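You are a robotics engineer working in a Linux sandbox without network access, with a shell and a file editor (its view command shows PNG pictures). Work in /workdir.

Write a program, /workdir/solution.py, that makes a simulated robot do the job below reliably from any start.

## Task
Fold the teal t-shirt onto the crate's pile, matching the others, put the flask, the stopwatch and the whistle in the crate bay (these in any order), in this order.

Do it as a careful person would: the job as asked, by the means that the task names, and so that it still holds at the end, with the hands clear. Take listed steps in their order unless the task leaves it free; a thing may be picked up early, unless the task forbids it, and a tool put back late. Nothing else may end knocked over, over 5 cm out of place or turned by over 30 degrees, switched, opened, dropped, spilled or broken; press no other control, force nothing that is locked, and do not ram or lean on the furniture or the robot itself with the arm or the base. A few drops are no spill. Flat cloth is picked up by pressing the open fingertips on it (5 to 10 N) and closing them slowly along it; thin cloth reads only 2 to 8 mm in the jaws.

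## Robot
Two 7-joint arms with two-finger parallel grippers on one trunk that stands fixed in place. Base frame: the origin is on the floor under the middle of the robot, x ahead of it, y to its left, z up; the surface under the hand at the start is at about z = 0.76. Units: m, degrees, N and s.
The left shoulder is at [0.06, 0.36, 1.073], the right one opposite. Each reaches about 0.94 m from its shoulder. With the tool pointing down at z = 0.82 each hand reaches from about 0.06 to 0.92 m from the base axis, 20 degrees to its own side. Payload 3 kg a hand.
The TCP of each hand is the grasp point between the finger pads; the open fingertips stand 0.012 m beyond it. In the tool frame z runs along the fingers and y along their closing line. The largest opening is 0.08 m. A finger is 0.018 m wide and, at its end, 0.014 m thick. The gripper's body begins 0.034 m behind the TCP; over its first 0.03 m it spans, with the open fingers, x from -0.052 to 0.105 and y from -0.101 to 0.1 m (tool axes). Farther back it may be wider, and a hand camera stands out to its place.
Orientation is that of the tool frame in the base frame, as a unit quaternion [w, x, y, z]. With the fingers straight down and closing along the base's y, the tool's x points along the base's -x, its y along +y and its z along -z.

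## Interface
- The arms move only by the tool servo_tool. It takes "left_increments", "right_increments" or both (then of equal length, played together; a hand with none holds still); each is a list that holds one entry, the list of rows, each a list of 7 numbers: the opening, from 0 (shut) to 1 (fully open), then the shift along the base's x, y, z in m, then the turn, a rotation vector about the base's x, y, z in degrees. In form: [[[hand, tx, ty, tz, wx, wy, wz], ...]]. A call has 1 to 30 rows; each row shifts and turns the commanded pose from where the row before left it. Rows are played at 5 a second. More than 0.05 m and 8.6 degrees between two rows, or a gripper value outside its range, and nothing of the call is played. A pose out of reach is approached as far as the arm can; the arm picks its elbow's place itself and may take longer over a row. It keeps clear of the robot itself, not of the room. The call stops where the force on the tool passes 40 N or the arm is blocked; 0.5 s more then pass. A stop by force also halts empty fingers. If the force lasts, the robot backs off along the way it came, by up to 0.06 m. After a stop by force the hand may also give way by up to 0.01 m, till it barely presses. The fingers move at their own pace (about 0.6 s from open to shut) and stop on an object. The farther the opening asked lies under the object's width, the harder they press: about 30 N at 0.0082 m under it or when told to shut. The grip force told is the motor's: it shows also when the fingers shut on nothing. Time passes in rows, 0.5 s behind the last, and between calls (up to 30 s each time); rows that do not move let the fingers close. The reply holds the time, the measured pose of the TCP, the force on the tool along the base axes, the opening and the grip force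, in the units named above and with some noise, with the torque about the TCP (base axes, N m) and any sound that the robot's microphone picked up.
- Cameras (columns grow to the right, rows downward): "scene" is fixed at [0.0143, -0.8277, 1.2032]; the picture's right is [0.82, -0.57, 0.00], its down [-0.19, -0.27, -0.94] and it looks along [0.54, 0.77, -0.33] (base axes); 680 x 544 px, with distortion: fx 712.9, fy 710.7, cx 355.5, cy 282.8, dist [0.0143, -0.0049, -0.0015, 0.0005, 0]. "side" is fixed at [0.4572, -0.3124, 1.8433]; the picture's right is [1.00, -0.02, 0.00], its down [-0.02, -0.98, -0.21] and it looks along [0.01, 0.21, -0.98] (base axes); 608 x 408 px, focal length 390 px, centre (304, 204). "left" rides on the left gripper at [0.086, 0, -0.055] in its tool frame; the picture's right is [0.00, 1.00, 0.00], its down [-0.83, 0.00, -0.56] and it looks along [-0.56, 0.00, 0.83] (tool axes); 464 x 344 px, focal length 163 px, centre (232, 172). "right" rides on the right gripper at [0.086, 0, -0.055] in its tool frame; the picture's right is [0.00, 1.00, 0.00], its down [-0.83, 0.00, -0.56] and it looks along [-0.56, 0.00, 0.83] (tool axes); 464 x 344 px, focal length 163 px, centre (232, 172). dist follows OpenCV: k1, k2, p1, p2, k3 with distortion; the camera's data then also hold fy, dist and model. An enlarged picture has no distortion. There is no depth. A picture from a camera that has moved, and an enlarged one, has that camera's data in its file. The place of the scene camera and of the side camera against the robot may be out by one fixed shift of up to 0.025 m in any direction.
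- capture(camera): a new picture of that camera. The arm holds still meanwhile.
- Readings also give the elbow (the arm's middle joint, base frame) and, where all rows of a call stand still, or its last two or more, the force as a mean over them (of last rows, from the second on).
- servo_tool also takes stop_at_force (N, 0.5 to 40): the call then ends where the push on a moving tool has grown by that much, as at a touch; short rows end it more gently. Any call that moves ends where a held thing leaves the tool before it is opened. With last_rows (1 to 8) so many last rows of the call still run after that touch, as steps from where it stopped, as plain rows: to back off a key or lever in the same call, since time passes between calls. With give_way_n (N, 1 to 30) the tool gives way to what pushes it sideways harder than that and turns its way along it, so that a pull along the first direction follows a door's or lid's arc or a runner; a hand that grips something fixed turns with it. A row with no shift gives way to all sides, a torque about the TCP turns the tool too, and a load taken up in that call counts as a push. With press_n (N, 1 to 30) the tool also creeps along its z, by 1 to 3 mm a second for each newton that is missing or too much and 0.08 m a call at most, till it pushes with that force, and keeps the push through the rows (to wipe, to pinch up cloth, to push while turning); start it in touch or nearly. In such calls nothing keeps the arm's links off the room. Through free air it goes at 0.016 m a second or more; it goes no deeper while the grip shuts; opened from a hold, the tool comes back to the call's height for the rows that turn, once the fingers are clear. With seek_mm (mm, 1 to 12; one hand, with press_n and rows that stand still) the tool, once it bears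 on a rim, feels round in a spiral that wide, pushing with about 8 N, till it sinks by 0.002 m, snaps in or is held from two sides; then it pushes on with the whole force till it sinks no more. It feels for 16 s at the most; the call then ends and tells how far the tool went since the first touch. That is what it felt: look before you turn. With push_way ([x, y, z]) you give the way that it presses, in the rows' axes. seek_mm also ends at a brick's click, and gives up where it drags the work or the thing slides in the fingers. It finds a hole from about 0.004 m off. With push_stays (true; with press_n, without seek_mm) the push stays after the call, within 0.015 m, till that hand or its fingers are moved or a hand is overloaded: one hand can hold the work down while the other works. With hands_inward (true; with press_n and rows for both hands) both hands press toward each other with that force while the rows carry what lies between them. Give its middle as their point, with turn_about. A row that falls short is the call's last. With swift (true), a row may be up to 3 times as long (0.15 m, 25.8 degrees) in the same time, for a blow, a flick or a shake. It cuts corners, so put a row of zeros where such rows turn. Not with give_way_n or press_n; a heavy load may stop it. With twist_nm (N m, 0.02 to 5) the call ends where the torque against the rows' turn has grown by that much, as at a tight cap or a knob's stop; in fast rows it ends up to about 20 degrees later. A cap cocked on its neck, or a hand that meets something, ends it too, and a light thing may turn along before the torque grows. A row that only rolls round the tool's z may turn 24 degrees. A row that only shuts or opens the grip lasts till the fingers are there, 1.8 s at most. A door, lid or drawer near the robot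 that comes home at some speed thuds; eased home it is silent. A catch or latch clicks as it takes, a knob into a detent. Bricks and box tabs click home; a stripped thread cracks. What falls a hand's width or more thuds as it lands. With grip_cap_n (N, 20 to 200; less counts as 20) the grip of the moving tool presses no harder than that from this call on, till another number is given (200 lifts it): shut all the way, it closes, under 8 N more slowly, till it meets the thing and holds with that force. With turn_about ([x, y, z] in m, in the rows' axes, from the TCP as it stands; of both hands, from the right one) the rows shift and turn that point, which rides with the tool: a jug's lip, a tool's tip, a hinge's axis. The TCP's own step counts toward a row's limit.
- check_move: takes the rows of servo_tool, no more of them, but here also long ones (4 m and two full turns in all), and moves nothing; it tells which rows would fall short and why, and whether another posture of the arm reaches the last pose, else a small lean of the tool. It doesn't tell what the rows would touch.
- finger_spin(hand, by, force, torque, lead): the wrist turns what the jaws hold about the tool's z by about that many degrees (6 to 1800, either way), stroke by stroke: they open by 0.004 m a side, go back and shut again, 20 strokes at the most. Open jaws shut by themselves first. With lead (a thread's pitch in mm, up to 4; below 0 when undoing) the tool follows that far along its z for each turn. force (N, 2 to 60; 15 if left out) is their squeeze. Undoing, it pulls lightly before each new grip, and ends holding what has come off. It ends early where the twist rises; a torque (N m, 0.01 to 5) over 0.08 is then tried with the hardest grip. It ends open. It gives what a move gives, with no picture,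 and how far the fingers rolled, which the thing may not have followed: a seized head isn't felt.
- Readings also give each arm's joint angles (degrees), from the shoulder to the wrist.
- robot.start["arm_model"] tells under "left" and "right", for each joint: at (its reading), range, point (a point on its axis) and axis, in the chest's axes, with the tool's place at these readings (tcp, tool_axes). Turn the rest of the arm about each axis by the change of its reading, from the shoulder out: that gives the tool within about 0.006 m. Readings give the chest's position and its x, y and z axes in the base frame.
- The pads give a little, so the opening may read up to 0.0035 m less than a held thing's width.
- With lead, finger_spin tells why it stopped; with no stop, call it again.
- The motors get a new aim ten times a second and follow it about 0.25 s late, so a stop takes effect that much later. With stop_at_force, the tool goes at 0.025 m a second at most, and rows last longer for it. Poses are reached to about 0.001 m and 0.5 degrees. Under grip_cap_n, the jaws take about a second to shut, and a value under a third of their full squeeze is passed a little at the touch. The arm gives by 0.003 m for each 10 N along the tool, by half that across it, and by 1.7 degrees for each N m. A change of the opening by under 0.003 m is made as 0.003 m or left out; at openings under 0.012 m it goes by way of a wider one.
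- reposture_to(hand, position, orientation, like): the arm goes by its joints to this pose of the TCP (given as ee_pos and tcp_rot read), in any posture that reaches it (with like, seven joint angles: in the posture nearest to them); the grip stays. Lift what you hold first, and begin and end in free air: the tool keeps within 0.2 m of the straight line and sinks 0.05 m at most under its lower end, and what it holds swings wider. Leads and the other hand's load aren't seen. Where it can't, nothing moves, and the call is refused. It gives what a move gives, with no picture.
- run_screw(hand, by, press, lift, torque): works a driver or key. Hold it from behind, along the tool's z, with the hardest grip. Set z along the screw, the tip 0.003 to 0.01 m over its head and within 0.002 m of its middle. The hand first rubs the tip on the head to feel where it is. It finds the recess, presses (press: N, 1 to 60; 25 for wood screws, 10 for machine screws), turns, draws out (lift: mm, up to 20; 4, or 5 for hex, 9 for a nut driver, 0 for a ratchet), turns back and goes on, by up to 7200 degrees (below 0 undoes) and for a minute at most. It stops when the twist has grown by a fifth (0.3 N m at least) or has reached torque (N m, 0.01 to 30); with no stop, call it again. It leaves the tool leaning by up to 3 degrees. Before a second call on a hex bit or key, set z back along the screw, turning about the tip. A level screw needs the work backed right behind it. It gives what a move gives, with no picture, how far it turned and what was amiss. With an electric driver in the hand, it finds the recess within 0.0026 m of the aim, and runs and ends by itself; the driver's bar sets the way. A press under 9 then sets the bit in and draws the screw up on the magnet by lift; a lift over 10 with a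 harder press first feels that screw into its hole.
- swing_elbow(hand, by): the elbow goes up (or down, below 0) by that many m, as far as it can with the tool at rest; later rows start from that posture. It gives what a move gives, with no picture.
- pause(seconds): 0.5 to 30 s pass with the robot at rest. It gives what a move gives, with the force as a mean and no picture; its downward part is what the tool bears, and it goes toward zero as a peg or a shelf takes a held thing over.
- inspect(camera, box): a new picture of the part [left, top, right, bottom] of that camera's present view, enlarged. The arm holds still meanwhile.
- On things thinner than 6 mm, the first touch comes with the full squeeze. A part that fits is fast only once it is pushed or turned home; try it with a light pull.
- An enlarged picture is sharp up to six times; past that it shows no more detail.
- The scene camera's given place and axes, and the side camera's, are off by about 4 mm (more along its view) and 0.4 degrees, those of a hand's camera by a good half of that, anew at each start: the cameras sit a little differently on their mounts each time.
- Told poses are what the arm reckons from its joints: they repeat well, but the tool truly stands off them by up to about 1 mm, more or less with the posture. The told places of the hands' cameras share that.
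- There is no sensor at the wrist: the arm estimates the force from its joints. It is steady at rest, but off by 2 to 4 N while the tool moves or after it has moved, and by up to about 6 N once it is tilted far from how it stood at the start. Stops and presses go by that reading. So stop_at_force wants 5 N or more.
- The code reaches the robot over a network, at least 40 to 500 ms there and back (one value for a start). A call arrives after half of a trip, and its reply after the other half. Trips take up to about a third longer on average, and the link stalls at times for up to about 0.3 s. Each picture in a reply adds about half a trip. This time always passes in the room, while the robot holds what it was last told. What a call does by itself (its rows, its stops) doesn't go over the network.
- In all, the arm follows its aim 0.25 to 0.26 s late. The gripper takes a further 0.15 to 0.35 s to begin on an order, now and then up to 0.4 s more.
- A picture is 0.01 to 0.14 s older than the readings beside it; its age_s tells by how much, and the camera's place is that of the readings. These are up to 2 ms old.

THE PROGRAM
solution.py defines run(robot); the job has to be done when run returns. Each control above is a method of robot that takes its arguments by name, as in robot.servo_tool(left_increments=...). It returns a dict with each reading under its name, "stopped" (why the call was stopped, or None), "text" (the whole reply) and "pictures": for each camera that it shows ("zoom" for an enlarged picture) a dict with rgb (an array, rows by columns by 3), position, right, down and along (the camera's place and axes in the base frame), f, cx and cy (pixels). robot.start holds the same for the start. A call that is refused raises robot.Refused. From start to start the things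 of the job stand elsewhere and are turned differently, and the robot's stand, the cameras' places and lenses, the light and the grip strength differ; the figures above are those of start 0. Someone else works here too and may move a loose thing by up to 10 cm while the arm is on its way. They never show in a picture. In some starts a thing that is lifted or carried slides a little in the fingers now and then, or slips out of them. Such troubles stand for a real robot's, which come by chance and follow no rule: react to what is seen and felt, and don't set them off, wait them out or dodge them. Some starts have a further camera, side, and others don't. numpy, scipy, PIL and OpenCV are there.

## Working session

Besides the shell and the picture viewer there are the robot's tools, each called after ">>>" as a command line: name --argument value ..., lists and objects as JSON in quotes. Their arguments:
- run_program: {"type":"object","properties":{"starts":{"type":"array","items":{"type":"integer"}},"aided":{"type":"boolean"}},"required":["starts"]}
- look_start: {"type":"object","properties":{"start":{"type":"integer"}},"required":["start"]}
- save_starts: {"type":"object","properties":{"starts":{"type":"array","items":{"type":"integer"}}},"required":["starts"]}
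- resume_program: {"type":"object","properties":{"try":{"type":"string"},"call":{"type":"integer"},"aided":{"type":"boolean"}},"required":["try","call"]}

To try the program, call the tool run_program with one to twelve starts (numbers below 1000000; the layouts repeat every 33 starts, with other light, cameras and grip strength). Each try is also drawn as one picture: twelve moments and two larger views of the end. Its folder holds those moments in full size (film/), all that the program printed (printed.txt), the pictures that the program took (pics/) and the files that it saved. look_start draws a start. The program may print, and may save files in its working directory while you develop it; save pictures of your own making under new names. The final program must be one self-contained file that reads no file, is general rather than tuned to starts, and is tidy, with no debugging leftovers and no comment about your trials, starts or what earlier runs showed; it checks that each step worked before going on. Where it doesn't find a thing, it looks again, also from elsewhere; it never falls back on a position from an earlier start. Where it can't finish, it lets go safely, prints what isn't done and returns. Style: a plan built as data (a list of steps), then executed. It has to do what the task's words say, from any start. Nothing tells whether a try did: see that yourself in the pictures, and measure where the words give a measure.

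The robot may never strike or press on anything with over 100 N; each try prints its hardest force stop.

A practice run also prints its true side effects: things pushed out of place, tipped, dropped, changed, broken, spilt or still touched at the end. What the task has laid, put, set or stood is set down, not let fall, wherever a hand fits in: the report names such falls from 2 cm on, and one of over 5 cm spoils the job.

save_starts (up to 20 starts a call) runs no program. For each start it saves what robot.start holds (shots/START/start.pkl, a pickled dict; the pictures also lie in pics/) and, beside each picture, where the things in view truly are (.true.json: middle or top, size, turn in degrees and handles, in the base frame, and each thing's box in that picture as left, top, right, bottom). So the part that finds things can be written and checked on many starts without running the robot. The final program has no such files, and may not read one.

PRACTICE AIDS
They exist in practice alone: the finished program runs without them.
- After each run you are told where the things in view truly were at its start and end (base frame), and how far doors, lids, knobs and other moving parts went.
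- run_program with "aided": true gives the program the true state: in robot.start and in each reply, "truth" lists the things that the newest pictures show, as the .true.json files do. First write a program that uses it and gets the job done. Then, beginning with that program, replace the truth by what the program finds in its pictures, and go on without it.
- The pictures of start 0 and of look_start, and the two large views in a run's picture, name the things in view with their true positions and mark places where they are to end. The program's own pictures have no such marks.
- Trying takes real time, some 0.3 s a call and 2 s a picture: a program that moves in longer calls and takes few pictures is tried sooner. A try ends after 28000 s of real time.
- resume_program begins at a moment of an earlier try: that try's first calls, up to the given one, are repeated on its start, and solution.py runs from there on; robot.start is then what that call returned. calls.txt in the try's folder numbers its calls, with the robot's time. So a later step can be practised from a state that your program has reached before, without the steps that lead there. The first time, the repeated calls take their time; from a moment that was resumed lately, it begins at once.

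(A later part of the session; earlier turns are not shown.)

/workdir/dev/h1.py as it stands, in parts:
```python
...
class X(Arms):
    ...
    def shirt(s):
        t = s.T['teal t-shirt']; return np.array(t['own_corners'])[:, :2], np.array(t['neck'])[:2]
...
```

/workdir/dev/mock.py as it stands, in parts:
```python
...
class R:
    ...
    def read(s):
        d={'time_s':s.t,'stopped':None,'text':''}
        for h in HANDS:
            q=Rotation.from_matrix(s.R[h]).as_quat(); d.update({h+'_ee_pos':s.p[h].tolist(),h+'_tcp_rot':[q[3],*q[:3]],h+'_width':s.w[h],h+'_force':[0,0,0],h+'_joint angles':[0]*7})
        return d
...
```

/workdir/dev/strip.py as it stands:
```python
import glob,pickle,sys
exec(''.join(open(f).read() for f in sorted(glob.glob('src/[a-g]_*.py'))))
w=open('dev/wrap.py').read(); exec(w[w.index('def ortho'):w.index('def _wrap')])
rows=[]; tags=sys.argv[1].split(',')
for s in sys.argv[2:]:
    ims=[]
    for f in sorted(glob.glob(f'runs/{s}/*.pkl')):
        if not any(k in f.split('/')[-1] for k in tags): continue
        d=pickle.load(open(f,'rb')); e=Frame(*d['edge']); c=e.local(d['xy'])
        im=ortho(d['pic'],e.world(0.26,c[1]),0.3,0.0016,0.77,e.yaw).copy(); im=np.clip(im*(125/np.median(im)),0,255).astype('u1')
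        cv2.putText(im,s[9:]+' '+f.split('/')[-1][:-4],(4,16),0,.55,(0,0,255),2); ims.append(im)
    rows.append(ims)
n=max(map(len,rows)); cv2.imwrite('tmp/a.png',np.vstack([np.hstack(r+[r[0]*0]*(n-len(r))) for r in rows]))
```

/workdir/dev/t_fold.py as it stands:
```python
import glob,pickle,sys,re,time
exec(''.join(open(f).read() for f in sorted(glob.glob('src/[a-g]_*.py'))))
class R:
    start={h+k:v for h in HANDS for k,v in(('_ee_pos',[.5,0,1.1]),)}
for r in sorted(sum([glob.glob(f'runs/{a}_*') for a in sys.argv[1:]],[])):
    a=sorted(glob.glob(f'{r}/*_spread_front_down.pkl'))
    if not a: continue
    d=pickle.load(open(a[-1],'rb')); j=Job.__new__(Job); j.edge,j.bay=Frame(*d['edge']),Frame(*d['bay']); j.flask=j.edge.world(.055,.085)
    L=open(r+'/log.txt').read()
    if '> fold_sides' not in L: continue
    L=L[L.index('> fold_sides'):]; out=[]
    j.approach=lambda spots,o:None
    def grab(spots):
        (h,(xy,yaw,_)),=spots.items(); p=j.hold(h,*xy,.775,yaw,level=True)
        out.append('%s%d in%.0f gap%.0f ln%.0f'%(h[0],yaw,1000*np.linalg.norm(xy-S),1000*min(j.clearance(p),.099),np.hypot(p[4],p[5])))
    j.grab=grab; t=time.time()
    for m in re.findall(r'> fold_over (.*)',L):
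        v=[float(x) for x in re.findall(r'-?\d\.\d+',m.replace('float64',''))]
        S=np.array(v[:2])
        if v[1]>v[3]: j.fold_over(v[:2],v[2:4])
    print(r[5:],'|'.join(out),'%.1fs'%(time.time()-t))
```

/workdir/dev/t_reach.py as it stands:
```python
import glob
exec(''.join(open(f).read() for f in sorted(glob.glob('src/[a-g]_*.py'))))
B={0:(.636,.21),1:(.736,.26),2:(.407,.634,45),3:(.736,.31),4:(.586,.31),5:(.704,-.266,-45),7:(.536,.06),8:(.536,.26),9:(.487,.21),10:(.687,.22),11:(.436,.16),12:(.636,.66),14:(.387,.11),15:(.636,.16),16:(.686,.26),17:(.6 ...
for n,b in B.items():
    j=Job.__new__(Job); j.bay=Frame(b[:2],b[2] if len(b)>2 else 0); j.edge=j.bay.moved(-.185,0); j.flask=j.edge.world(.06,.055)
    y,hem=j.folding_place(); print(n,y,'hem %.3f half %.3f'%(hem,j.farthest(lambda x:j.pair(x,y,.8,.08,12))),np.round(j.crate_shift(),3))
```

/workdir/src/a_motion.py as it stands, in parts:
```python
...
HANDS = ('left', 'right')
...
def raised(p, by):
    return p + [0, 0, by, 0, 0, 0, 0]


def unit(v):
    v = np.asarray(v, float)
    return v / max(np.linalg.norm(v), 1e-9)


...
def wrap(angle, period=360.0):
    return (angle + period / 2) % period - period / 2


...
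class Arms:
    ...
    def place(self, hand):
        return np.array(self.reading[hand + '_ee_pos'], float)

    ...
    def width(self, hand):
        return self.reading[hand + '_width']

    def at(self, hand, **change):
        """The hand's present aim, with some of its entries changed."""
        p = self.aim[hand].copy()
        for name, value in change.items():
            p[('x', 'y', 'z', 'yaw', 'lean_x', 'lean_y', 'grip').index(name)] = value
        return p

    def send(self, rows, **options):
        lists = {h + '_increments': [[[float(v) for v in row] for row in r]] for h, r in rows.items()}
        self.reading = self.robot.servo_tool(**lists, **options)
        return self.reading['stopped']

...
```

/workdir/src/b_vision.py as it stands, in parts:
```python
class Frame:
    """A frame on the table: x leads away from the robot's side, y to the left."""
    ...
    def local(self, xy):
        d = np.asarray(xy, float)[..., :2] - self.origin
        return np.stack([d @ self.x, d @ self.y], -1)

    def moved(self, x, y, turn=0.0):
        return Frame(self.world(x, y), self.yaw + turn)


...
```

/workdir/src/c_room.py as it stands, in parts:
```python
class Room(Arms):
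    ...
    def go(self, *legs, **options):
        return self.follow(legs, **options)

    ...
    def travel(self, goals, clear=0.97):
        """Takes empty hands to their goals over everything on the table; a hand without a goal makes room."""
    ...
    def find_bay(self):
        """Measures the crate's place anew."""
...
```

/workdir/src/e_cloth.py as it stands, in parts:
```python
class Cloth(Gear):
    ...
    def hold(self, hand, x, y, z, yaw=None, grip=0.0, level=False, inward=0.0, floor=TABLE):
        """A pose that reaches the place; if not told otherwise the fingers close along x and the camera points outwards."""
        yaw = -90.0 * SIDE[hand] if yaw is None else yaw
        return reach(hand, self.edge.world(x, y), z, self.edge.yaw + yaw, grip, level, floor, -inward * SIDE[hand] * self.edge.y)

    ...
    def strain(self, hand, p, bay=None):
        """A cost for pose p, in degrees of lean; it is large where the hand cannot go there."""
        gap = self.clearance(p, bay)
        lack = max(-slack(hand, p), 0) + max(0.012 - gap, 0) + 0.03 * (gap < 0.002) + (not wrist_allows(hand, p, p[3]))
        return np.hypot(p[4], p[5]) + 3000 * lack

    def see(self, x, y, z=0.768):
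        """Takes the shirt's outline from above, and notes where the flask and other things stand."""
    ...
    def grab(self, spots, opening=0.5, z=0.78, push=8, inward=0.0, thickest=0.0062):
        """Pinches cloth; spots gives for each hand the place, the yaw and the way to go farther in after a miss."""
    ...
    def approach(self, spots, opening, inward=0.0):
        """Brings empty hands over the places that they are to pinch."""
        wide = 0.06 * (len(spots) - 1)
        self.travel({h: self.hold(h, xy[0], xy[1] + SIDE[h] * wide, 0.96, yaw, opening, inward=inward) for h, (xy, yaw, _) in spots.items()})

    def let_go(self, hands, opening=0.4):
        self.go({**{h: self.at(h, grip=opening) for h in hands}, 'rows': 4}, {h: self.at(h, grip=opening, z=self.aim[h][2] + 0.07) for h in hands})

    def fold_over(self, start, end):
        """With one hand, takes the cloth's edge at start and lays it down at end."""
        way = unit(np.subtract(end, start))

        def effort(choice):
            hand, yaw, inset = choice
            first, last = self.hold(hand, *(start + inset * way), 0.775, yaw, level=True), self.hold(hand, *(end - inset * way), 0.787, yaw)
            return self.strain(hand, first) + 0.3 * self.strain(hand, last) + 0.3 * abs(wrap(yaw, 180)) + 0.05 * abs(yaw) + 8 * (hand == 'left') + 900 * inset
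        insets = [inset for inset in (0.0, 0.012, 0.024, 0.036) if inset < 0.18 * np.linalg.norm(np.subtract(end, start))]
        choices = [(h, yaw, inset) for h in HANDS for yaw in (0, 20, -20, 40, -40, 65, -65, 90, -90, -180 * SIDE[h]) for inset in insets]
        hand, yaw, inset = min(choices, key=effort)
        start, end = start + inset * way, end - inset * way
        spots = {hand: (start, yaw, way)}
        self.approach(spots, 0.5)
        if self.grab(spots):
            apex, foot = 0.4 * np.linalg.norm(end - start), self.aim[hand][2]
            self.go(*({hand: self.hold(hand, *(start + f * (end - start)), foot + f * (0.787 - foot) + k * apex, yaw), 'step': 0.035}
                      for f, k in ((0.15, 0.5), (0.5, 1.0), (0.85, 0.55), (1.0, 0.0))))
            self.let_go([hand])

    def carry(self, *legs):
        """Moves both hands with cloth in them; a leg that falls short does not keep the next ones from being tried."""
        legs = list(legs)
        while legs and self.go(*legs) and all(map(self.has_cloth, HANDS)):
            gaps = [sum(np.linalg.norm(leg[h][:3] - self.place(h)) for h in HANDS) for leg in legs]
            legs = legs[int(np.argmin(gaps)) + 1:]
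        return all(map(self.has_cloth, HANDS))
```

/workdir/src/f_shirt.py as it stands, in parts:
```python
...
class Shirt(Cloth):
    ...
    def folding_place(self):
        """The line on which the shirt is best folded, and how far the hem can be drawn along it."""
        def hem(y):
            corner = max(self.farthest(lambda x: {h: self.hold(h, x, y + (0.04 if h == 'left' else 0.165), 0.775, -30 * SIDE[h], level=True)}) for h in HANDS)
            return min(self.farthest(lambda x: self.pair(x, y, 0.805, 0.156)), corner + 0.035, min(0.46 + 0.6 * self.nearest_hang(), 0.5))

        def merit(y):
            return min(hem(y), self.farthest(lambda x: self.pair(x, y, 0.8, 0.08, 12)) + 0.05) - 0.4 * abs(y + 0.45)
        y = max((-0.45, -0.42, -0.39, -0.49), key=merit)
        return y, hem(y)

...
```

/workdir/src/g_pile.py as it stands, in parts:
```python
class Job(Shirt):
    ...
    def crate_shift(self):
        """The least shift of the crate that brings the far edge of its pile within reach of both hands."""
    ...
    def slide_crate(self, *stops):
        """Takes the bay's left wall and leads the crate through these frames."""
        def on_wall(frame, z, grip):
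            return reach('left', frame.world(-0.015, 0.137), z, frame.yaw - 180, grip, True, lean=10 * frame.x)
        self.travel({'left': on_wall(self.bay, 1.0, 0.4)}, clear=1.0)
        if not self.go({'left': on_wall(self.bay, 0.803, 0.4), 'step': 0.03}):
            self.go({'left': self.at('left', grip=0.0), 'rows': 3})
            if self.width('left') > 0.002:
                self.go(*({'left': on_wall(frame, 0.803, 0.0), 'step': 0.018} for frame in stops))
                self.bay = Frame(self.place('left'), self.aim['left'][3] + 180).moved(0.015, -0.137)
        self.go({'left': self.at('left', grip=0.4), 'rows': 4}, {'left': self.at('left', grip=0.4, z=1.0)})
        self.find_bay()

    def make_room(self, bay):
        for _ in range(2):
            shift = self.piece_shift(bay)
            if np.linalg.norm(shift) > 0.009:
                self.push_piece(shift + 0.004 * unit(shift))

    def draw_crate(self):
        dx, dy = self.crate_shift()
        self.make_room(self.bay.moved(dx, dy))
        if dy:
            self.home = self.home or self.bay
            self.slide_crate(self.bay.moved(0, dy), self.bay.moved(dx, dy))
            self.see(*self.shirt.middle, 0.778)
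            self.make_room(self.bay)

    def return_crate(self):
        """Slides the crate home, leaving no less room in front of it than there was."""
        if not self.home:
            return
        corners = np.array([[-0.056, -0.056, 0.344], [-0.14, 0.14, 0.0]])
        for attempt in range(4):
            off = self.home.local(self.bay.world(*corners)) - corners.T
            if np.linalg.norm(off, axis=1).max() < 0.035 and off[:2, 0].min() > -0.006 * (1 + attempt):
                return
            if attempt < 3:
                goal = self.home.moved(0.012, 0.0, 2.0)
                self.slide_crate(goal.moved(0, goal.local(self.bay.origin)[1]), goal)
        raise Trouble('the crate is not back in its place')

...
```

View /workdir/tmp/a.png

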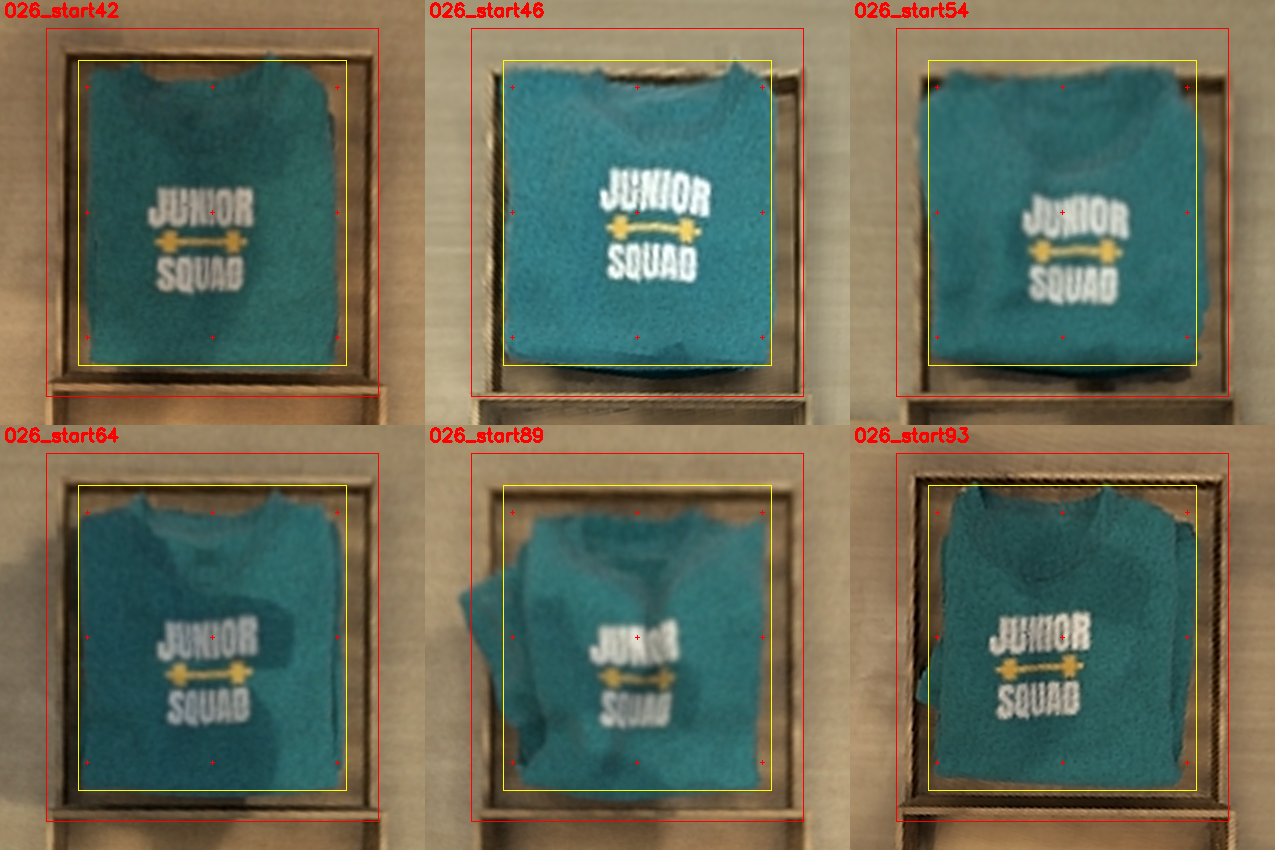

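```bash
cd /workdir && python3 dev/strip.py front_down,fold_sides,tuck,hitch,fold_in_half,push_piece,draw_crate 026_start89 026_start93 026_start42; sed -n '/> fold_sides/,/> check_pile/p' runs/026_start89/log.txt | grep -v "untwist\|crate_shift\|piece_shift" | sed 's/np.float64//g' | cut -c1-175 | head -90
```

```text
 1968 175.0 > fold_sides
 1968 175.0 > fold_over ((0.44027343750000003), (-0.22524199999999966)) ((0.44027343750000003), (-0.3382159593750003))
 1974 177.9     8  l [0.4, 0.501, 1.15] w0.0315 f[0.7, -2.0, -1.2] j3 -16 r [0.839, -0.019, 0.959] w0.0395 f[0.7, 0.3, 2.8] j3 -8
 1982 179.5     5  r [0.839, -0.019, 0.781] w0.0395 f[1.4, -0.3, 1.9] j3 -2
 2043 183.6     11  r [0.84, -0.019, 0.777] w0.0034 f[0.8, 0.3, 8.1] j3 -2
 2043 183.6 PINCH right w0.0034 z0.7768 lean[15. 13.] yaw40
 2077 185.5     6  r [0.837, -0.132, 0.785] w0.0033 f[0.5, -0.3, 2.7] j3 -7
 2247 197.2     6  r [0.838, -0.133, 0.853] w0.0323 f[1.9, 0.0, 0.0] j3 -7
 2247 197.2 > fold_over ((0.44027343750000003), (-0.5429999999999998)) ((0.44027343750000003), (-0.43572897968749996))
 2262 200.2     10  l [0.406, 0.48, 1.15] w0.0315 f[-0.8, -1.3, -1.1] j3 -14 r [0.836, -0.338, 0.962] w0.0403 f[0.4, -0.3, 0.6] j3 -13
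 2268 201.9     5  r [0.836, -0.337, 0.78] w0.0403 f[0.7, -0.5, 0.9] j3 -13
 2370 210.0     11  r [0.837, -0.336, 0.775] w0.0078 f[-1.1, 0.3, 8.2] j3 -13
 2370 210.0 PINCH right w0.0078 z0.7748 lean[0. 0.] yaw-0
 2391 211.5     4  r [0.835, -0.338, 0.775] w0.0401 f[1.7, -1.0, 1.1] j3 -13
 2491 219.5     11  r [0.837, -0.337, 0.775] w0.0067 f[0.8, 1.5, 8.9] j3 -13
 2491 219.5 PINCH right w0.0067 z0.7746 lean[0. 0.] yaw-0
 2518 221.6     6  r [0.836, -0.231, 0.782] w0.0025 f[0.4, -0.9, 2.0] j3 -12
 2544 223.8     6  r [0.837, -0.23, 0.857] w0.0315 f[0.2, 0.0, -0.3] j3 -12
 2548 226.3     9  r [0.699, -0.179, 1.2] w0.0796 f[0.1, -0.9, 0.5] j3 -10
 2550 226.3 SEEN x [0.05, 0.506] y [-0.16, -0.572] sides [[-265, -534], [-156, -556], [-206, -503], [-292, -494], [-316, -488]] flask [0.051, 0.093] print 0 
 2550 226.3 > fold_over ((0.1750000000000002), (-0.1705673333333328)) ((0.15700000000000022), (-0.38395493333333325))
 2555 229.2     9  l [0.4, 0.501, 1.15] w0.0315 f[-1.2, -3.6, 0.0] j3 -16 r [0.571, 0.001, 0.96] w0.0404 f[-0.2, 0.6, 0.6] j3 -0
 2563 231.0     5  r [0.572, 0.001, 0.78] w0.0404 f[0.2, -0.6, -0.6] j3 -1
 2617 234.7     11  r [0.572, 0.002, 0.775] w0.0035 f[-1.1, -1.2, 8.6] j3 -1
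 2617 234.7 PINCH right w0.0035 z0.7749 lean[0. 0.] yaw64
 2653 236.9     8  r [0.557, -0.141, 0.783] w0.0035 f[0.0, -0.6, 1.7] j3 -1
 2681 239.0     6  r [0.557, -0.14, 0.857] w0.0324 f[1.3, -0.3, -0.4] j3 -1
 2681 239.0 > fold_over ((0.1750000000000002), (-0.546843333333333)) ((0.15700000000000022), (-0.40767893333333294))
 2692 242.4     13  l [0.406, 0.48, 1.15] w0.0315 f[0.1, -1.0, -1.8] j3 -14 r [0.572, -0.339, 0.961] w0.0395 f[1.8, 0.6, 0.9] j3 -12
 2699 244.1     5  r [0.572, -0.338, 0.78] w0.0395 f[0.7, 0.3, 1.2] j3 -9
 2762 248.2     11  r [0.572, -0.338, 0.776] w0.0044 f[1.0, 1.0, 9.2] j3 -9
 2762 248.2 PINCH right w0.0044 z0.7760 lean[0. 0.] yaw-0
 2804 250.4     8  r [0.554, -0.201, 0.784] w0.0044 f[1.4, 0.0, 2.2] j3 -7
 2907 257.9     6  r [0.554, -0.199, 0.857] w0.0324 f[-0.8, 0.8, -0.2] j3 -10
 2916 260.6     9  r [0.698, -0.18, 1.2] w0.0800 f[-0.6, -1.3, 0.3] j3 -10
 2918 260.6 SEEN x [0.046, 0.506] y [-0.286, -0.486] sides [[-310, -486], [-278, -484], [-299, -486], [-292, -486], [-306, -484]] flask [0.051, 0.093] print 0 
 2918 260.6 > tuck
 2918 260.6 > fold_in_half
 2918 260.6 > tuck
 2924 264.3     13  l [0.454, -0.05, 0.959] w0.0435 f[-0.8, -0.6, -0.6] j3 6 r [0.454, -0.324, 0.959] w0.0440 f[-0.3, -0.2, 0.0] j3 -21
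 2936 267.3     5  l [0.454, -0.11, 0.782] w0.0435 f[-1.0, -1.0, -0.9] j3 6 r [0.454, -0.264, 0.783] w0.0440 f[0.5, -1.1, 0.4] j3 -2
 3056 275.8     11  l [0.455, -0.111, 0.777] w0.0074 f[1.0, -1.2, 8.2] j3 7 r [0.454, -0.264, 0.777] w0.0087 f[3.2, -1.1, 7.8] j3 0
 3056 275.8 PINCH left w0.0074 z0.7766 lean[ -0. -12.] yaw-90 right w0.0087 z0.7771 lean[ 0. 12.] yaw90
 3075 277.2     4  l [0.452, -0.109, 0.779] w0.0440 f[-0.2, -1.6, -1.2] j3 7 r [0.453, -0.264, 0.78] w0.0438 f[1.2, 0.2, 0.0] j3 -1
 3199 286.9     11  l [0.454, -0.111, 0.776] w0.0000 f[0.9, -2.2, 9.0] j3 7 r [0.454, -0.265, 0.777] w0.0039 f[1.7, -0.7, 9.1] j3 0
 3199 286.9 PINCH left w0.0000 z0.7765 lean[ -0. -12.] yaw-90 right w0.0039 z0.7770 lean[ 0. 12.] yaw90
 3220 288.6     4  l [0.459, -0.11, 0.778] w0.0522 f[-2.8, 0.1, 2.2] j3 7
 3346 298.0     11  l [0.462, -0.11, 0.776] w0.0046 f[0.3, -0.5, 11.0] j3 7
 3346 298.0 PINCH left w0.0046 z0.7760 lean[ -0. -12.] yaw-90
 3433 304.0     22  l [0.808, -0.116, 0.793] w0.0044 f[-2.1, -1.9, 0.3] j3 10 r [0.808, -0.269, 0.798] w0.0037 f[1.0, -0.3, 2.6] j3 -5
 3551 311.5     6  l [0.811, -0.115, 0.87] w0.0323 f[-1.3, -2.6, -2.2] j3 9 r [0.81, -0.27, 0.87] w0.0317 f[0.1, -0.4, 1.6] j3 -5
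 3568 316.7     19  l [0.407, 0.479, 1.15] w0.0323 f[-0.5, -0.1, -2.0] j3 -12 r [0.68, -0.186, 1.2] w0.0798 f[0.5, -1.5, 0.6] j3 -20
 3573 316.7 SEEN x [0.219, 0.455] y [-0.294, -0.496] sides [[-292, -482], [-294, -484], [-297, -498], [-304, -492], [-324, -485]] flask [0.051, 0.084] print 550 [0.336, -0.39]
 3573 316.7 > draw_crate
 3574 316.7 > slide_crate
 3584 325.6     23  l [0.566, 0.345, 1.0] w0.0323 f[0.0, -1.7, -1.3] j3 -37 r [0.406, -0.481, 1.15] w0.0798 f[0.6, -0.4, 0.3] j3 -15
 3593 329.7     7 stopped in row 7 (left hand): the force on the tool passed its limit at 40 N (the readings are from after the stop); the commanded pose is now the measured o
 3593 329.7 STOPPED stopped in row 7 (left hand): the force on the tool passed its limit at 40 N (the readings are from after the stop); the commanded pose is now the measured
 3596 331.9     8  l [0.565, 0.345, 0.999] w0.0323 f[-0.8, 0.2, -1.2] j3 -1
 3596 331.9 > find_bay
 3604 337.3     23  l [0.678, 0.2, 1.14] w0.0784 f[-0.3, -0.7, -1.2] j3 -1
 3605 337.3 bay [0.584, 0.219] 0.5
 3609 340.4     9  l [0.406, 0.48, 1.15] w0.0784 f[0.6, -2.3, -2.4] j3 -16 r [0.69, -0.193, 1.2] w0.0798 f[-1.2, -0.3, -0.2] j3 1
 3610 340.4 SEEN x [0.218, 0.456] y [-0.293, -0.497] sides [[-291, -483], [-295, -485], [-297, -499], [-305, -493], [-325, -485]] flask [0.053, 0.079] print 506 [0.335, -0.389
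 3610 340.4 > lay_on_pile
 3618 344.8     14  l [0.64, -0.038, 0.961] w0.0494 f[-0.2, -1.6, -0.6] j3 3 r [0.625, -0.319, 0.96] w0.0487 f[2.2, -0.2, 1.5] j3 4
 3628 346.6     5  l [0.639, -0.099, 0.785] w0.0494 f[-0.1, -1.1, 0.1] j3 3 r [0.626, -0.259, 0.785] w0.0487 f[0.9, 1.0, 1.4] j3 8
 3752 354.9     11  l [0.641, -0.1, 0.78] w0.0089 f[-1.6, -1.5, 8.9] j3 4 r [0.628, -0.259, 0.78] w0.0081 f[0.5, -0.1, 8.9] j3 8
 3752 354.9 PINCH left w0.0089 z0.7795 lean[ -0. -12.] yaw-90 right w0.0081 z0.7803 lean[ 0. 12.] yaw90
 3775 356.4     4  l [0.639, -0.099, 0.78] w0.0498 f[-2.5, -2.4, 1.7] j3 4 r [0.625, -0.259, 0.781] w0.0495 f[0.9, 1.0, 3.7] j3 8
 3828 360.0     11  l [0.642, -0.099, 0.779] w0.0090 f[1.2, -1.3, 10.1] j3 3 r [0.627, -0.259, 0.78] w0.0083 f[3.0, 0.2, 10.8] j3 9
 3828 360.0 PINCH left w0.0090 z0.7787 lean[ -0. -12.] yaw-90 right w0.0083 z0.7796 lean[ 0. 12.] yaw90
 3918 366.7     27  l [0.844, 0.306, 1.072] w0.0086 f[-0.6, -2.0, -1.3] j3 -0 r [0.847, 0.145, 1.075] w0.0074 f[4.0, 0.7, 2.4] j3 15
 3983 371.3     16  l [0.679, 0.304, 0.838] w0.0086 f[1.1, -0.8, -0.6] j3 1 r [0.681, 0.144, 0.838] w0.0072 f[1.0, 0.1, 1.6] j3 -0
 4135 383.3     6  l [0.68, 0.302, 0.907] w0.0317 f[0.4, -0.9, -1.2] j3 1 r [0.681, 0.143, 0.907] w0.0322 f[1.3, 0.1, -0.4] j3 -0
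 4135 383.3 > check_pile
```

View /workdir/tmp/a.png

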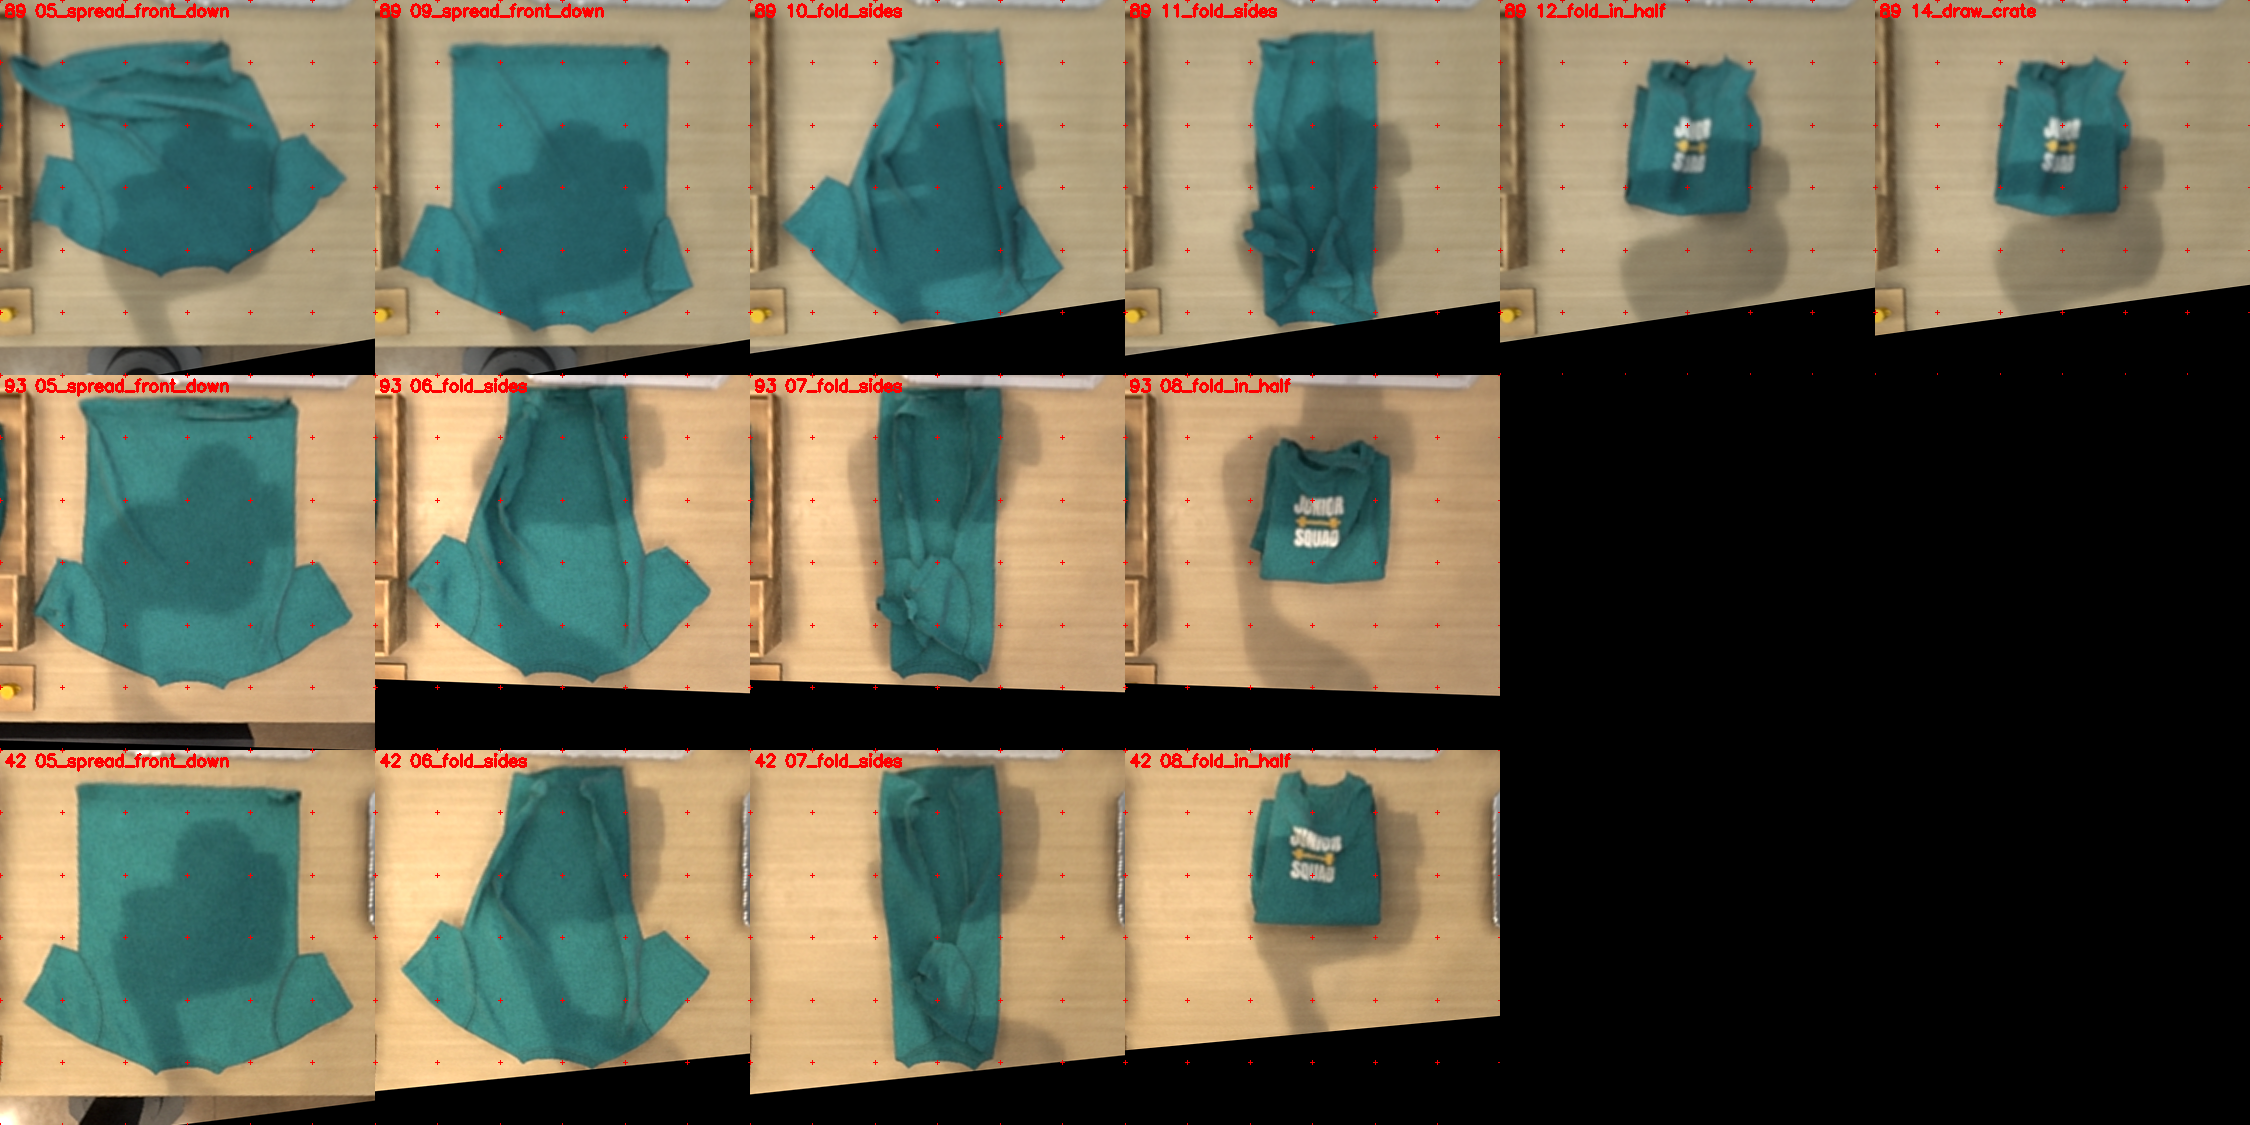

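```bash
cd /workdir && sed -n '/> spread_front_down/,/SEEN/p' runs/026_start89/log.txt | grep -v "folding_place" | head -14 | cut -c1-520; echo; sed -n '/> take_sleeves/,/= take_sleeves/p' runs/026_start46/log.txt | sed 's/(the readings.*measured one//' | cut -c1-200 | tail -14; grep -B3 -A3 "2336 211.1 STOPPED" runs/026*/log.txt | cut -c1-420
```

```text
  687  61.5 > spread_front_down
  693  67.1     13  l [0.454, 0.01, 0.96] w0.0495 f[-1.2, -0.5, -1.7] j3 9 r [0.445, -0.422, 0.96] w0.0497 f[0.6, -0.8, 1.7] j3 -13
  700  68.8     5  l [0.453, -0.052, 0.781] w0.0495 f[-0.4, -1.3, -1.3] j3 6 r [0.446, -0.363, 0.78] w0.0497 f[-0.1, 0.4, 2.0] j3 -5
  860  78.0     11  l [0.455, -0.052, 0.774] w0.0042 f[0.6, -0.9, 8.1] j3 6 r [0.447, -0.363, 0.774] w0.0046 f[1.8, -0.6, 7.5] j3 -4
  860  78.0 PINCH left w0.0042 z0.7738 lean[0. 0.] yaw-90 right w0.0046 z0.7745 lean[0. 0.] yaw90
  987  84.6     27  l [0.781, -0.026, 0.868] w0.0041 f[-2.4, -1.4, -2.0] j3 4 r [0.779, -0.34, 0.87] w0.0045 f[0.2, -0.6, 1.7] j3 -6
 1037  87.0     4  l [0.859, -0.028, 0.796] w0.0041 f[-1.7, -2.8, -1.5] j3 -10 r [0.858, -0.341, 0.794] w0.0046 f[0.6, -1.0, 0.9] j3 -5
 1062  88.5     6  l [0.859, -0.028, 0.796] w0.0083 f[-1.4, -2.9, -1.3] j3 -10 r [0.858, -0.341, 0.795] w0.0073 f[1.2, -0.5, 0.5] j3 -5
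 1062  88.5 STOPPED short of the goal {'left': [-0.01, 0.002], 'right': [0.005, 0.009]} ['left hand out of reach, approached as far as the arm can: row 1 (row 1: the arm is stretched; short by 0.005 m and 0.0 degrees)']
 1137  94.3     19  l [0.406, 0.481, 1.15] w0.0083 f[-1.6, -1.6, -1.5] j3 -23 r [0.667, -0.178, 1.199] w0.0798 f[0.2, -0.1, 0.5] j3 -12
 1142  94.3 untwist left [9.9, -38.5, -23.4, 139.8, -14.4, 76.7, -5.4] -> [-22.4, -35.1, 2.5, 140.3, 1.8, 74.7, -20.8] dur 2.6 None
 1144  94.3 SEEN x [0.13, 0.49] y [-0.152, -0.626] sides [[-226, -514], [-152, -597], [-168, -610], [-184, -516], [-162, -456]] flask [0.051, 0.093] print 0 
 1587 141.8 > spread_front_down
 1594 148.8     13  l [0.482, 0.056, 0.961] w0.0504 f[-0.2, -1.3, 0.7] j3 4 r [0.434, -0.371, 0.96] w0.0493 f[0.3, -0.3, 0.8] j3 -10

   45  20.0     5  r [0.655, -0.162, 0.784] w0.0359 f[0.8, -0.3, 0.6] j3 8
  203  28.9     11  r [0.657, -0.162, 0.777] w0.0067 f[2.0, -2.2, 8.1] j3 8
  203  28.9 PINCH right w0.0067 z0.7767 lean[0. 0.] yaw90
  234  30.5     4  r [0.664, -0.095, 0.78] w0.0065 f[1.0, -1.4, -0.5] j3 9
  272  32.7     6  r [0.668, -0.095, 0.855] w0.0315 f[0.5, -0.3, -1.3] j3 11
  292  36.4     15  r [0.685, -0.266, 1.2] w0.0796 f[0.1, -0.7, -0.7] j3 -1
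  294  36.4 SEEN x [0.05, 0.232] y [-0.381, -0.655] sides [[-435, -602], [-377, -651], [-401, -657], [-423, -637], [-439, -628]] flask [0.066, 0.051] print 0 
  303  41.4     14  l [0.668, -0.033, 0.96] w0.0399 f[-0.2, -0.7, -0.6] j3 12 r [0.675, -0.4, 0.96] w0.0397 f[0.7, -0.6, -0.2] j3 4
  319  43.3     5  l [0.668, -0.093, 0.784] w0.0441 f[-0.4, -1.5, -3.1] j3 11 r [0.674, -0.338, 0.783] w0.0437 f[0.9, -0.5, -0.1] j3 6
  364  45.9     11 stopped in row 7 (left hand): the force on the tool passed its limit at 40 N  r [0.676, -0.339, 0.775] w0.0237 f[0.1, -0.6, 1.5] j3 6 l [0.669, -0.093, 0.774] w0.0246 f[-0.4, -0.9, 
  394  47.3     3 stopped in row 1 (left hand): the force on the tool passed its limit at 40 N  r [0.678, -0.339, 0.775] w0.0057 f[0.3, -0.6, 3.5] j3 6 l [0.668, -0.094, 0.774] w0.0050 f[-0.5, -1.3, -
  394  47.3 PINCH right w0.0057 z0.7752 lean[ 0. 12.] yaw90 left w0.0050 z0.7741 lean[ -0. -12.] yaw-90
  426  48.6     2  l [0.667, -0.052, 0.86] w0.0046 f[0.1, -0.8, -0.9] j3 5 r [0.674, -0.379, 0.859] w0.0057 f[0.3, 0.3, -0.8] j3 -3
  426  48.6 = take_sleeves True
runs/026_start93/log.txt- 2306 209.8     11  l [0.3, -0.316, 0.776] w0.0038 f[0.7, 0.8, 9.1] j3 5
runs/026_start93/log.txt- 2306 209.8 PINCH left w0.0038 z0.7765 lean[ -0. -12.] yaw-90
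runs/026_start93/log.txt- 2336 211.1     22  l [0.249, -0.316, 0.8] w0.0035 f[0.6, -1.2, 0.1] j3 5 r [0.231, -0.47, 0.814] w0.0042 f[1.2, 1.4, -1.5] j3 -20
runs/026_start93/log.txt: 2336 211.1 STOPPED short of the goal {'left': [0.145, 0.137, 0.1, 0.057, 0.004, 0.001], 'right': [0.493, 0.469, 0.461, 0.381, 0.263, 0.211]} ["left hand out of reach, approached as far as the arm can: row 3 (row 3: the arm would meet the robot's body; short by 0.023 m and 0.0 degrees)"]
runs/026_start93/log.txt- 2434 216.1     18  l [0.622, -0.324, 0.799] w0.0035 f[-0.6, -1.7, 1.0] j3 26 r [0.623, -0.477, 0.8] w0.0042 f[0.1, 0.7, 0.4] j3 -5
runs/026_start93/log.txt- 2471 218.4     6  l [0.622, -0.323, 0.871] w0.0317 f[0.3, -0.9, 1.6] j3 26 r [0.621, -0.478, 0.87] w0.0322 f[0.0, -0.6, 1.4] j3 -6
runs/026_start93/log.txt- 2490 223.2     21  l [0.406, 0.478, 1.15] w0.0317 f[0.2, -0.4, -0.1] j3 14 r [0.599, -0.39, 1.2] w0.0800 f[1.3, -0.3, 0.0] j3 -8
```

```bash
cd /workdir && python3 - <<'E'
p='src/e_cloth.py'; s=open(p).read()
old=s[s.index("    def let_go(self"):s.index("    def carry(self")]
new='''    def let_go(self, hands, opening=0.4):
        for ramp in ((0.25, 0.5, 0.75, 1.0), (1.0, 1.0)):
            self.send({h: [[max(opening * f, self.aim[h][6]), 0, 0, 0, 0, 0, 0] for f in ramp] for h in hands})
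            if min(map(self.width, hands)) > 0.06 * opening:
                break
        for h in hands:
            self.aim[h][:3], self.aim[h][6] = self.place(h), opening
        self.go({h: raised(self.aim[h], 0.07) for h in hands})

    def fold_over(self, start, end):
        """With one hand, takes the cloth's edge at start and lays it down at end; a crosswise pinch takes up more of the flap."""
        way, length = unit(np.subtract(end, start)), np.linalg.norm(np.subtract(end, start))

        def effort(choice):
            hand, yaw, inward, inset = choice
            first, last = self.hold(hand, *(start + inset * way), 0.775, yaw, level=True, inward=inward), self.hold(hand, *end, 0.787, yaw)
            return self.strain(hand, first) + 0.3 * self.strain(hand, last) + 0.3 * abs(wrap(yaw, 180)) + 0.05 * abs(yaw) + 8 * (hand == 'left') + 1800 * inset
        turns = [(yaw, 0) for yaw in (0, 20, -20, 40, -40, 65, -65, 90, -90, 180, -180)] + [(90, 12), (-90, -12)]
        hand, yaw, inward, inset = min(((h, *turn, inset) for h in HANDS for turn in turns for inset in np.arange(0, min(0.18 * length, 0.04), 0.008)), key=effort)
        start, end = start + inset * way, end - (0.16 * length * np.sin(np.radians(yaw)) ** 2 + 0.3 * inset) * way
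        spots = {hand: (start, yaw, way)}
        self.approach(spots, 0.5, inward)
        if self.grab(spots, inward=inward):
            apex, foot = 0.4 * np.linalg.norm(end - start), self.aim[hand][2]
            self.go(*({hand: self.hold(hand, *(start + f * (end - start)), foot + f * (0.787 - foot) + k * apex, yaw), 'step': 0.035}
                      for f, k in ((0.15, 0.5), (0.5, 1.0), (0.85, 0.55), (1.0, 0.0))))
            self.let_go([hand])

'''
s=s.replace(old,new); open(p,'w').write(s)

p='src/g_pile.py'; s=open(p).read()
old=s[s.index("        self.travel({'left': on_wall(self.bay, 1.0"):s.index("    def make_room")]
new='''        self.travel({'left': on_wall(self.bay, 1.0, 0.5)}, clear=1.0)
        if not (self.go({'left': on_wall(self.bay, 0.84, 0.5)}) or self.go({'left': on_wall(self.bay, 0.803, 0.5)}, stop_at_force=14)):
            self.go({'left': self.at('left', grip=0.0), 'rows': 3})
            if self.width('left') > 0.002:
                self.go(*({'left': on_wall(frame, 0.803, 0.0), 'step': 0.018} for frame in stops))
                self.bay = Frame(self.place('left'), self.aim['left'][3] + 180).moved(0.015, -0.137)
        self.let_go(['left'])
        self.go({'left': self.at('left', z=1.0)})
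        self.find_bay()

'''
s=s.replace(old,new)
old=s[s.index("    def draw_crate"):s.index("    def return_crate")]
new='''    def draw_crate(self):
        home = self.bay
        self.find_bay()
        dx, dy = self.crate_shift()
        beside, goal = self.bay.moved(0, dy), self.bay.moved(dx, dy)
        self.make_room(goal)
        for allowed in (0.01, 0.035, 0.035):
            if np.linalg.norm(goal.origin - self.bay.origin) > allowed:
                self.home = home
                self.slide_crate(beside, goal)
                self.see(*self.shirt.middle, 0.778)
                self.make_room(self.bay)

'''
s=s.replace(old,new); open(p,'w').write(s)
E
sed -i "s/j.approach=lambda spots,o:None/j.approach=lambda *a:None/; s/def grab(spots):/def grab(spots,inward):/; s/yaw,level=True)$/yaw,level=True,inward=inward)/" dev/t_fold.py; python3 dev/t_fold.py 024 025 026; grep -n "free_hands" -A14 src/d_gear.py | head -40
```

```text
024_start111 l0 in0 gap87 ln0|l0 in0 gap33 ln0 0.5s
024_start66 r20 in0 gap15 ln18|r20 in0 gap25 ln0 0.4s
024_start73 r0 in0 gap14 ln0|r40 in0 gap14 ln0 0.4s
024_start81 r0 in0 gap13 ln12|r20 in0 gap29 ln0 0.4s
024_start86 r0 in0 gap31 ln0|r40 in0 gap14 ln0 0.4s
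024_start90 l0 in0 gap19 ln14|r20 in0 gap28 ln0 0.5s
025_start43 r20 in0 gap11 ln20|r0 in0 gap49 ln0 0.5s
025_start44 r0 in0 gap55 ln0|r0 in0 gap24 ln0 0.1s
025_start47 r0 in0 gap65 ln0|r65 in0 gap9 ln0 0.4s
025_start56 r20 in0 gap20 ln20|r90 in0 gap6 ln12 0.5s
025_start60 r0 in0 gap21 ln0|r90 in0 gap10 ln12|r0 in0 gap36 ln0 0.5s
025_start63 r20 in0 gap32 ln22|r40 in0 gap21 ln0|r180 in0 gap51 ln40 0.8s
026_start42 r0 in0 gap46 ln0|r65 in0 gap16 ln0 0.3s
026_start46 r0 in0 gap51 ln22|r0 in0 gap70 ln0 0.4s
026_start54 r20 in0 gap22 ln22|r0 in0 gap68 ln0 0.4s
026_start64 r0 in0 gap46 ln12|r65 in0 gap26 ln0 0.4s
026_start89 r40 in0 gap22 ln20|r90 in8 gap10 ln12 0.4s
026_start93 r0 in0 gap21 ln0|r90 in0 gap10 ln12 0.4s
120:    def free_hands(self):
121-        """Sets down whatever a hand still holds, and lifts the hands clear."""
122-        for hand in HANDS:
123-            if self.aim[hand][6] == 0 and self.width(hand) > 0.001:
124-                self.touch_down(hand, TABLE + 0.015)
125-            if self.aim[hand][6] == 0 or self.aim[hand][2] < 0.95:
126-                self.open_and_leave(hand)
127-
128-    def stow(self, name):
129-        """Puts one thing in the bay, and looks that it lies there."""
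130-        for attempt in range(6):
131-            self.find_bay()
132-            (xy, way), others = self.search(name, attempt // 2)
133-            if self.in_bay(xy):
134-                return
```

```bash
cd /workdir && sed -i 's/- 0.4 \* abs(y + 0.45)/- 0.4 * abs(y + 0.485)/; s/y = max((-0.45, -0.42, -0.39, -0.49), key=merit)/y = max((-0.485, -0.45, -0.42, -0.39), key=merit)/' src/f_shirt.py && python3 dev/t_reach.py | tr '\n' '|'; python3 - <<'E'
import json,glob,numpy as np
exec(''.join(open(f).read() for f in sorted(glob.glob('src/[a-g]_*.py'))))
print()
for d in sorted(glob.glob('shots/*'),key=lambda s:int(s.split('/')[1])):
    T={}
    for f in glob.glob(d+'/pics/*.true.json'):
        j=json.load(open(f)); 
        for t in (j if isinstance(j,list) else j.get('things',j)): T[t['name']]=t
    n=int(d.split('/')[1])%33
    if n not in (8,9,11,14,18,29,31,32) or 'squad crate' not in T: continue
    fr=Frame(T['squad crate']['centre'][:2],0).moved(-0.329,0)
    print(n,[(k,np.round(fr.local(np.array(t['centre'][:2])),2).tolist(),t.get('size')) for k,t in T.items() if 'centre' in t and fr.local(np.array(t['centre'][:2]))[1]<-0.3 and 'shirt' not in k])
E
```

```text
0 -0.39 hem 0.411 half 0.369 [-0.015 -0.18 ]|1 -0.42 hem 0.319 half 0.277 [-0.129 -0.333]|2 -0.485 hem 0.130 half 0.130 [-0.17 -0.4 ]|3 -0.485 hem 0.314 half 0.271 [-0.111 -0.333]|4 -0.485 hem 0.464 half 0.422 [ 0.   -0.18]|5 -0.485 hem 0.130 half 0.130 [-0.17 -0.4 ]|7 -0.39 hem 0.424 half 0.352 [0. 0.]|8 -0.485 hem 0.469 half 0.440 [ 0.   -0.04]|9 -0.485 hem 0.474 half 0.451 [0. 0.]|10 -0.39 hem 0.365 half 0.323 [-0.098 -0.333]|11 -0.485 hem 0.500 half 0.457 [0. 0.]|12 -0.485 hem 0.415 half 0.372 [-0.164 -0.353]|14 -0.485 hem 0.500 half 0.453 [0. 0.]|15 -0.39 hem 0.385 half 0.337 [ 0.   -0.16]|16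 -0.45 hem 0.358 half 0.314 [-0.078 -0.333]|17 -0.39 hem 0.361 half 0.319 [-0.1   -0.333]|18 -0.485 hem 0.474 half 0.444 [0. 0.]|20 -0.39 hem 0.500 half 0.451 [0. 0.]|23 -0.39 hem 0.462 half 0.418 [ 0.   -0.08]|24 -0.42 hem 0.383 half 0.393 [-0.08  -0.333]|26 -0.45 hem 0.407 half 0.363 [-0.015 -0.18 ]|27 -0.39 hem 0.500 half 0.448 [0. 0.]|28 -0.39 hem 0.315 half 0.167 [0. 0.]|29 -0.485 hem 0.500 half 0.541 [0. 0.]|32 -0.485 hem 0.474 half 0.521 [ 0.   -0.02]|
8 []
9 []
11 []
14 []
18 []
29 []
31 []
32 []
```

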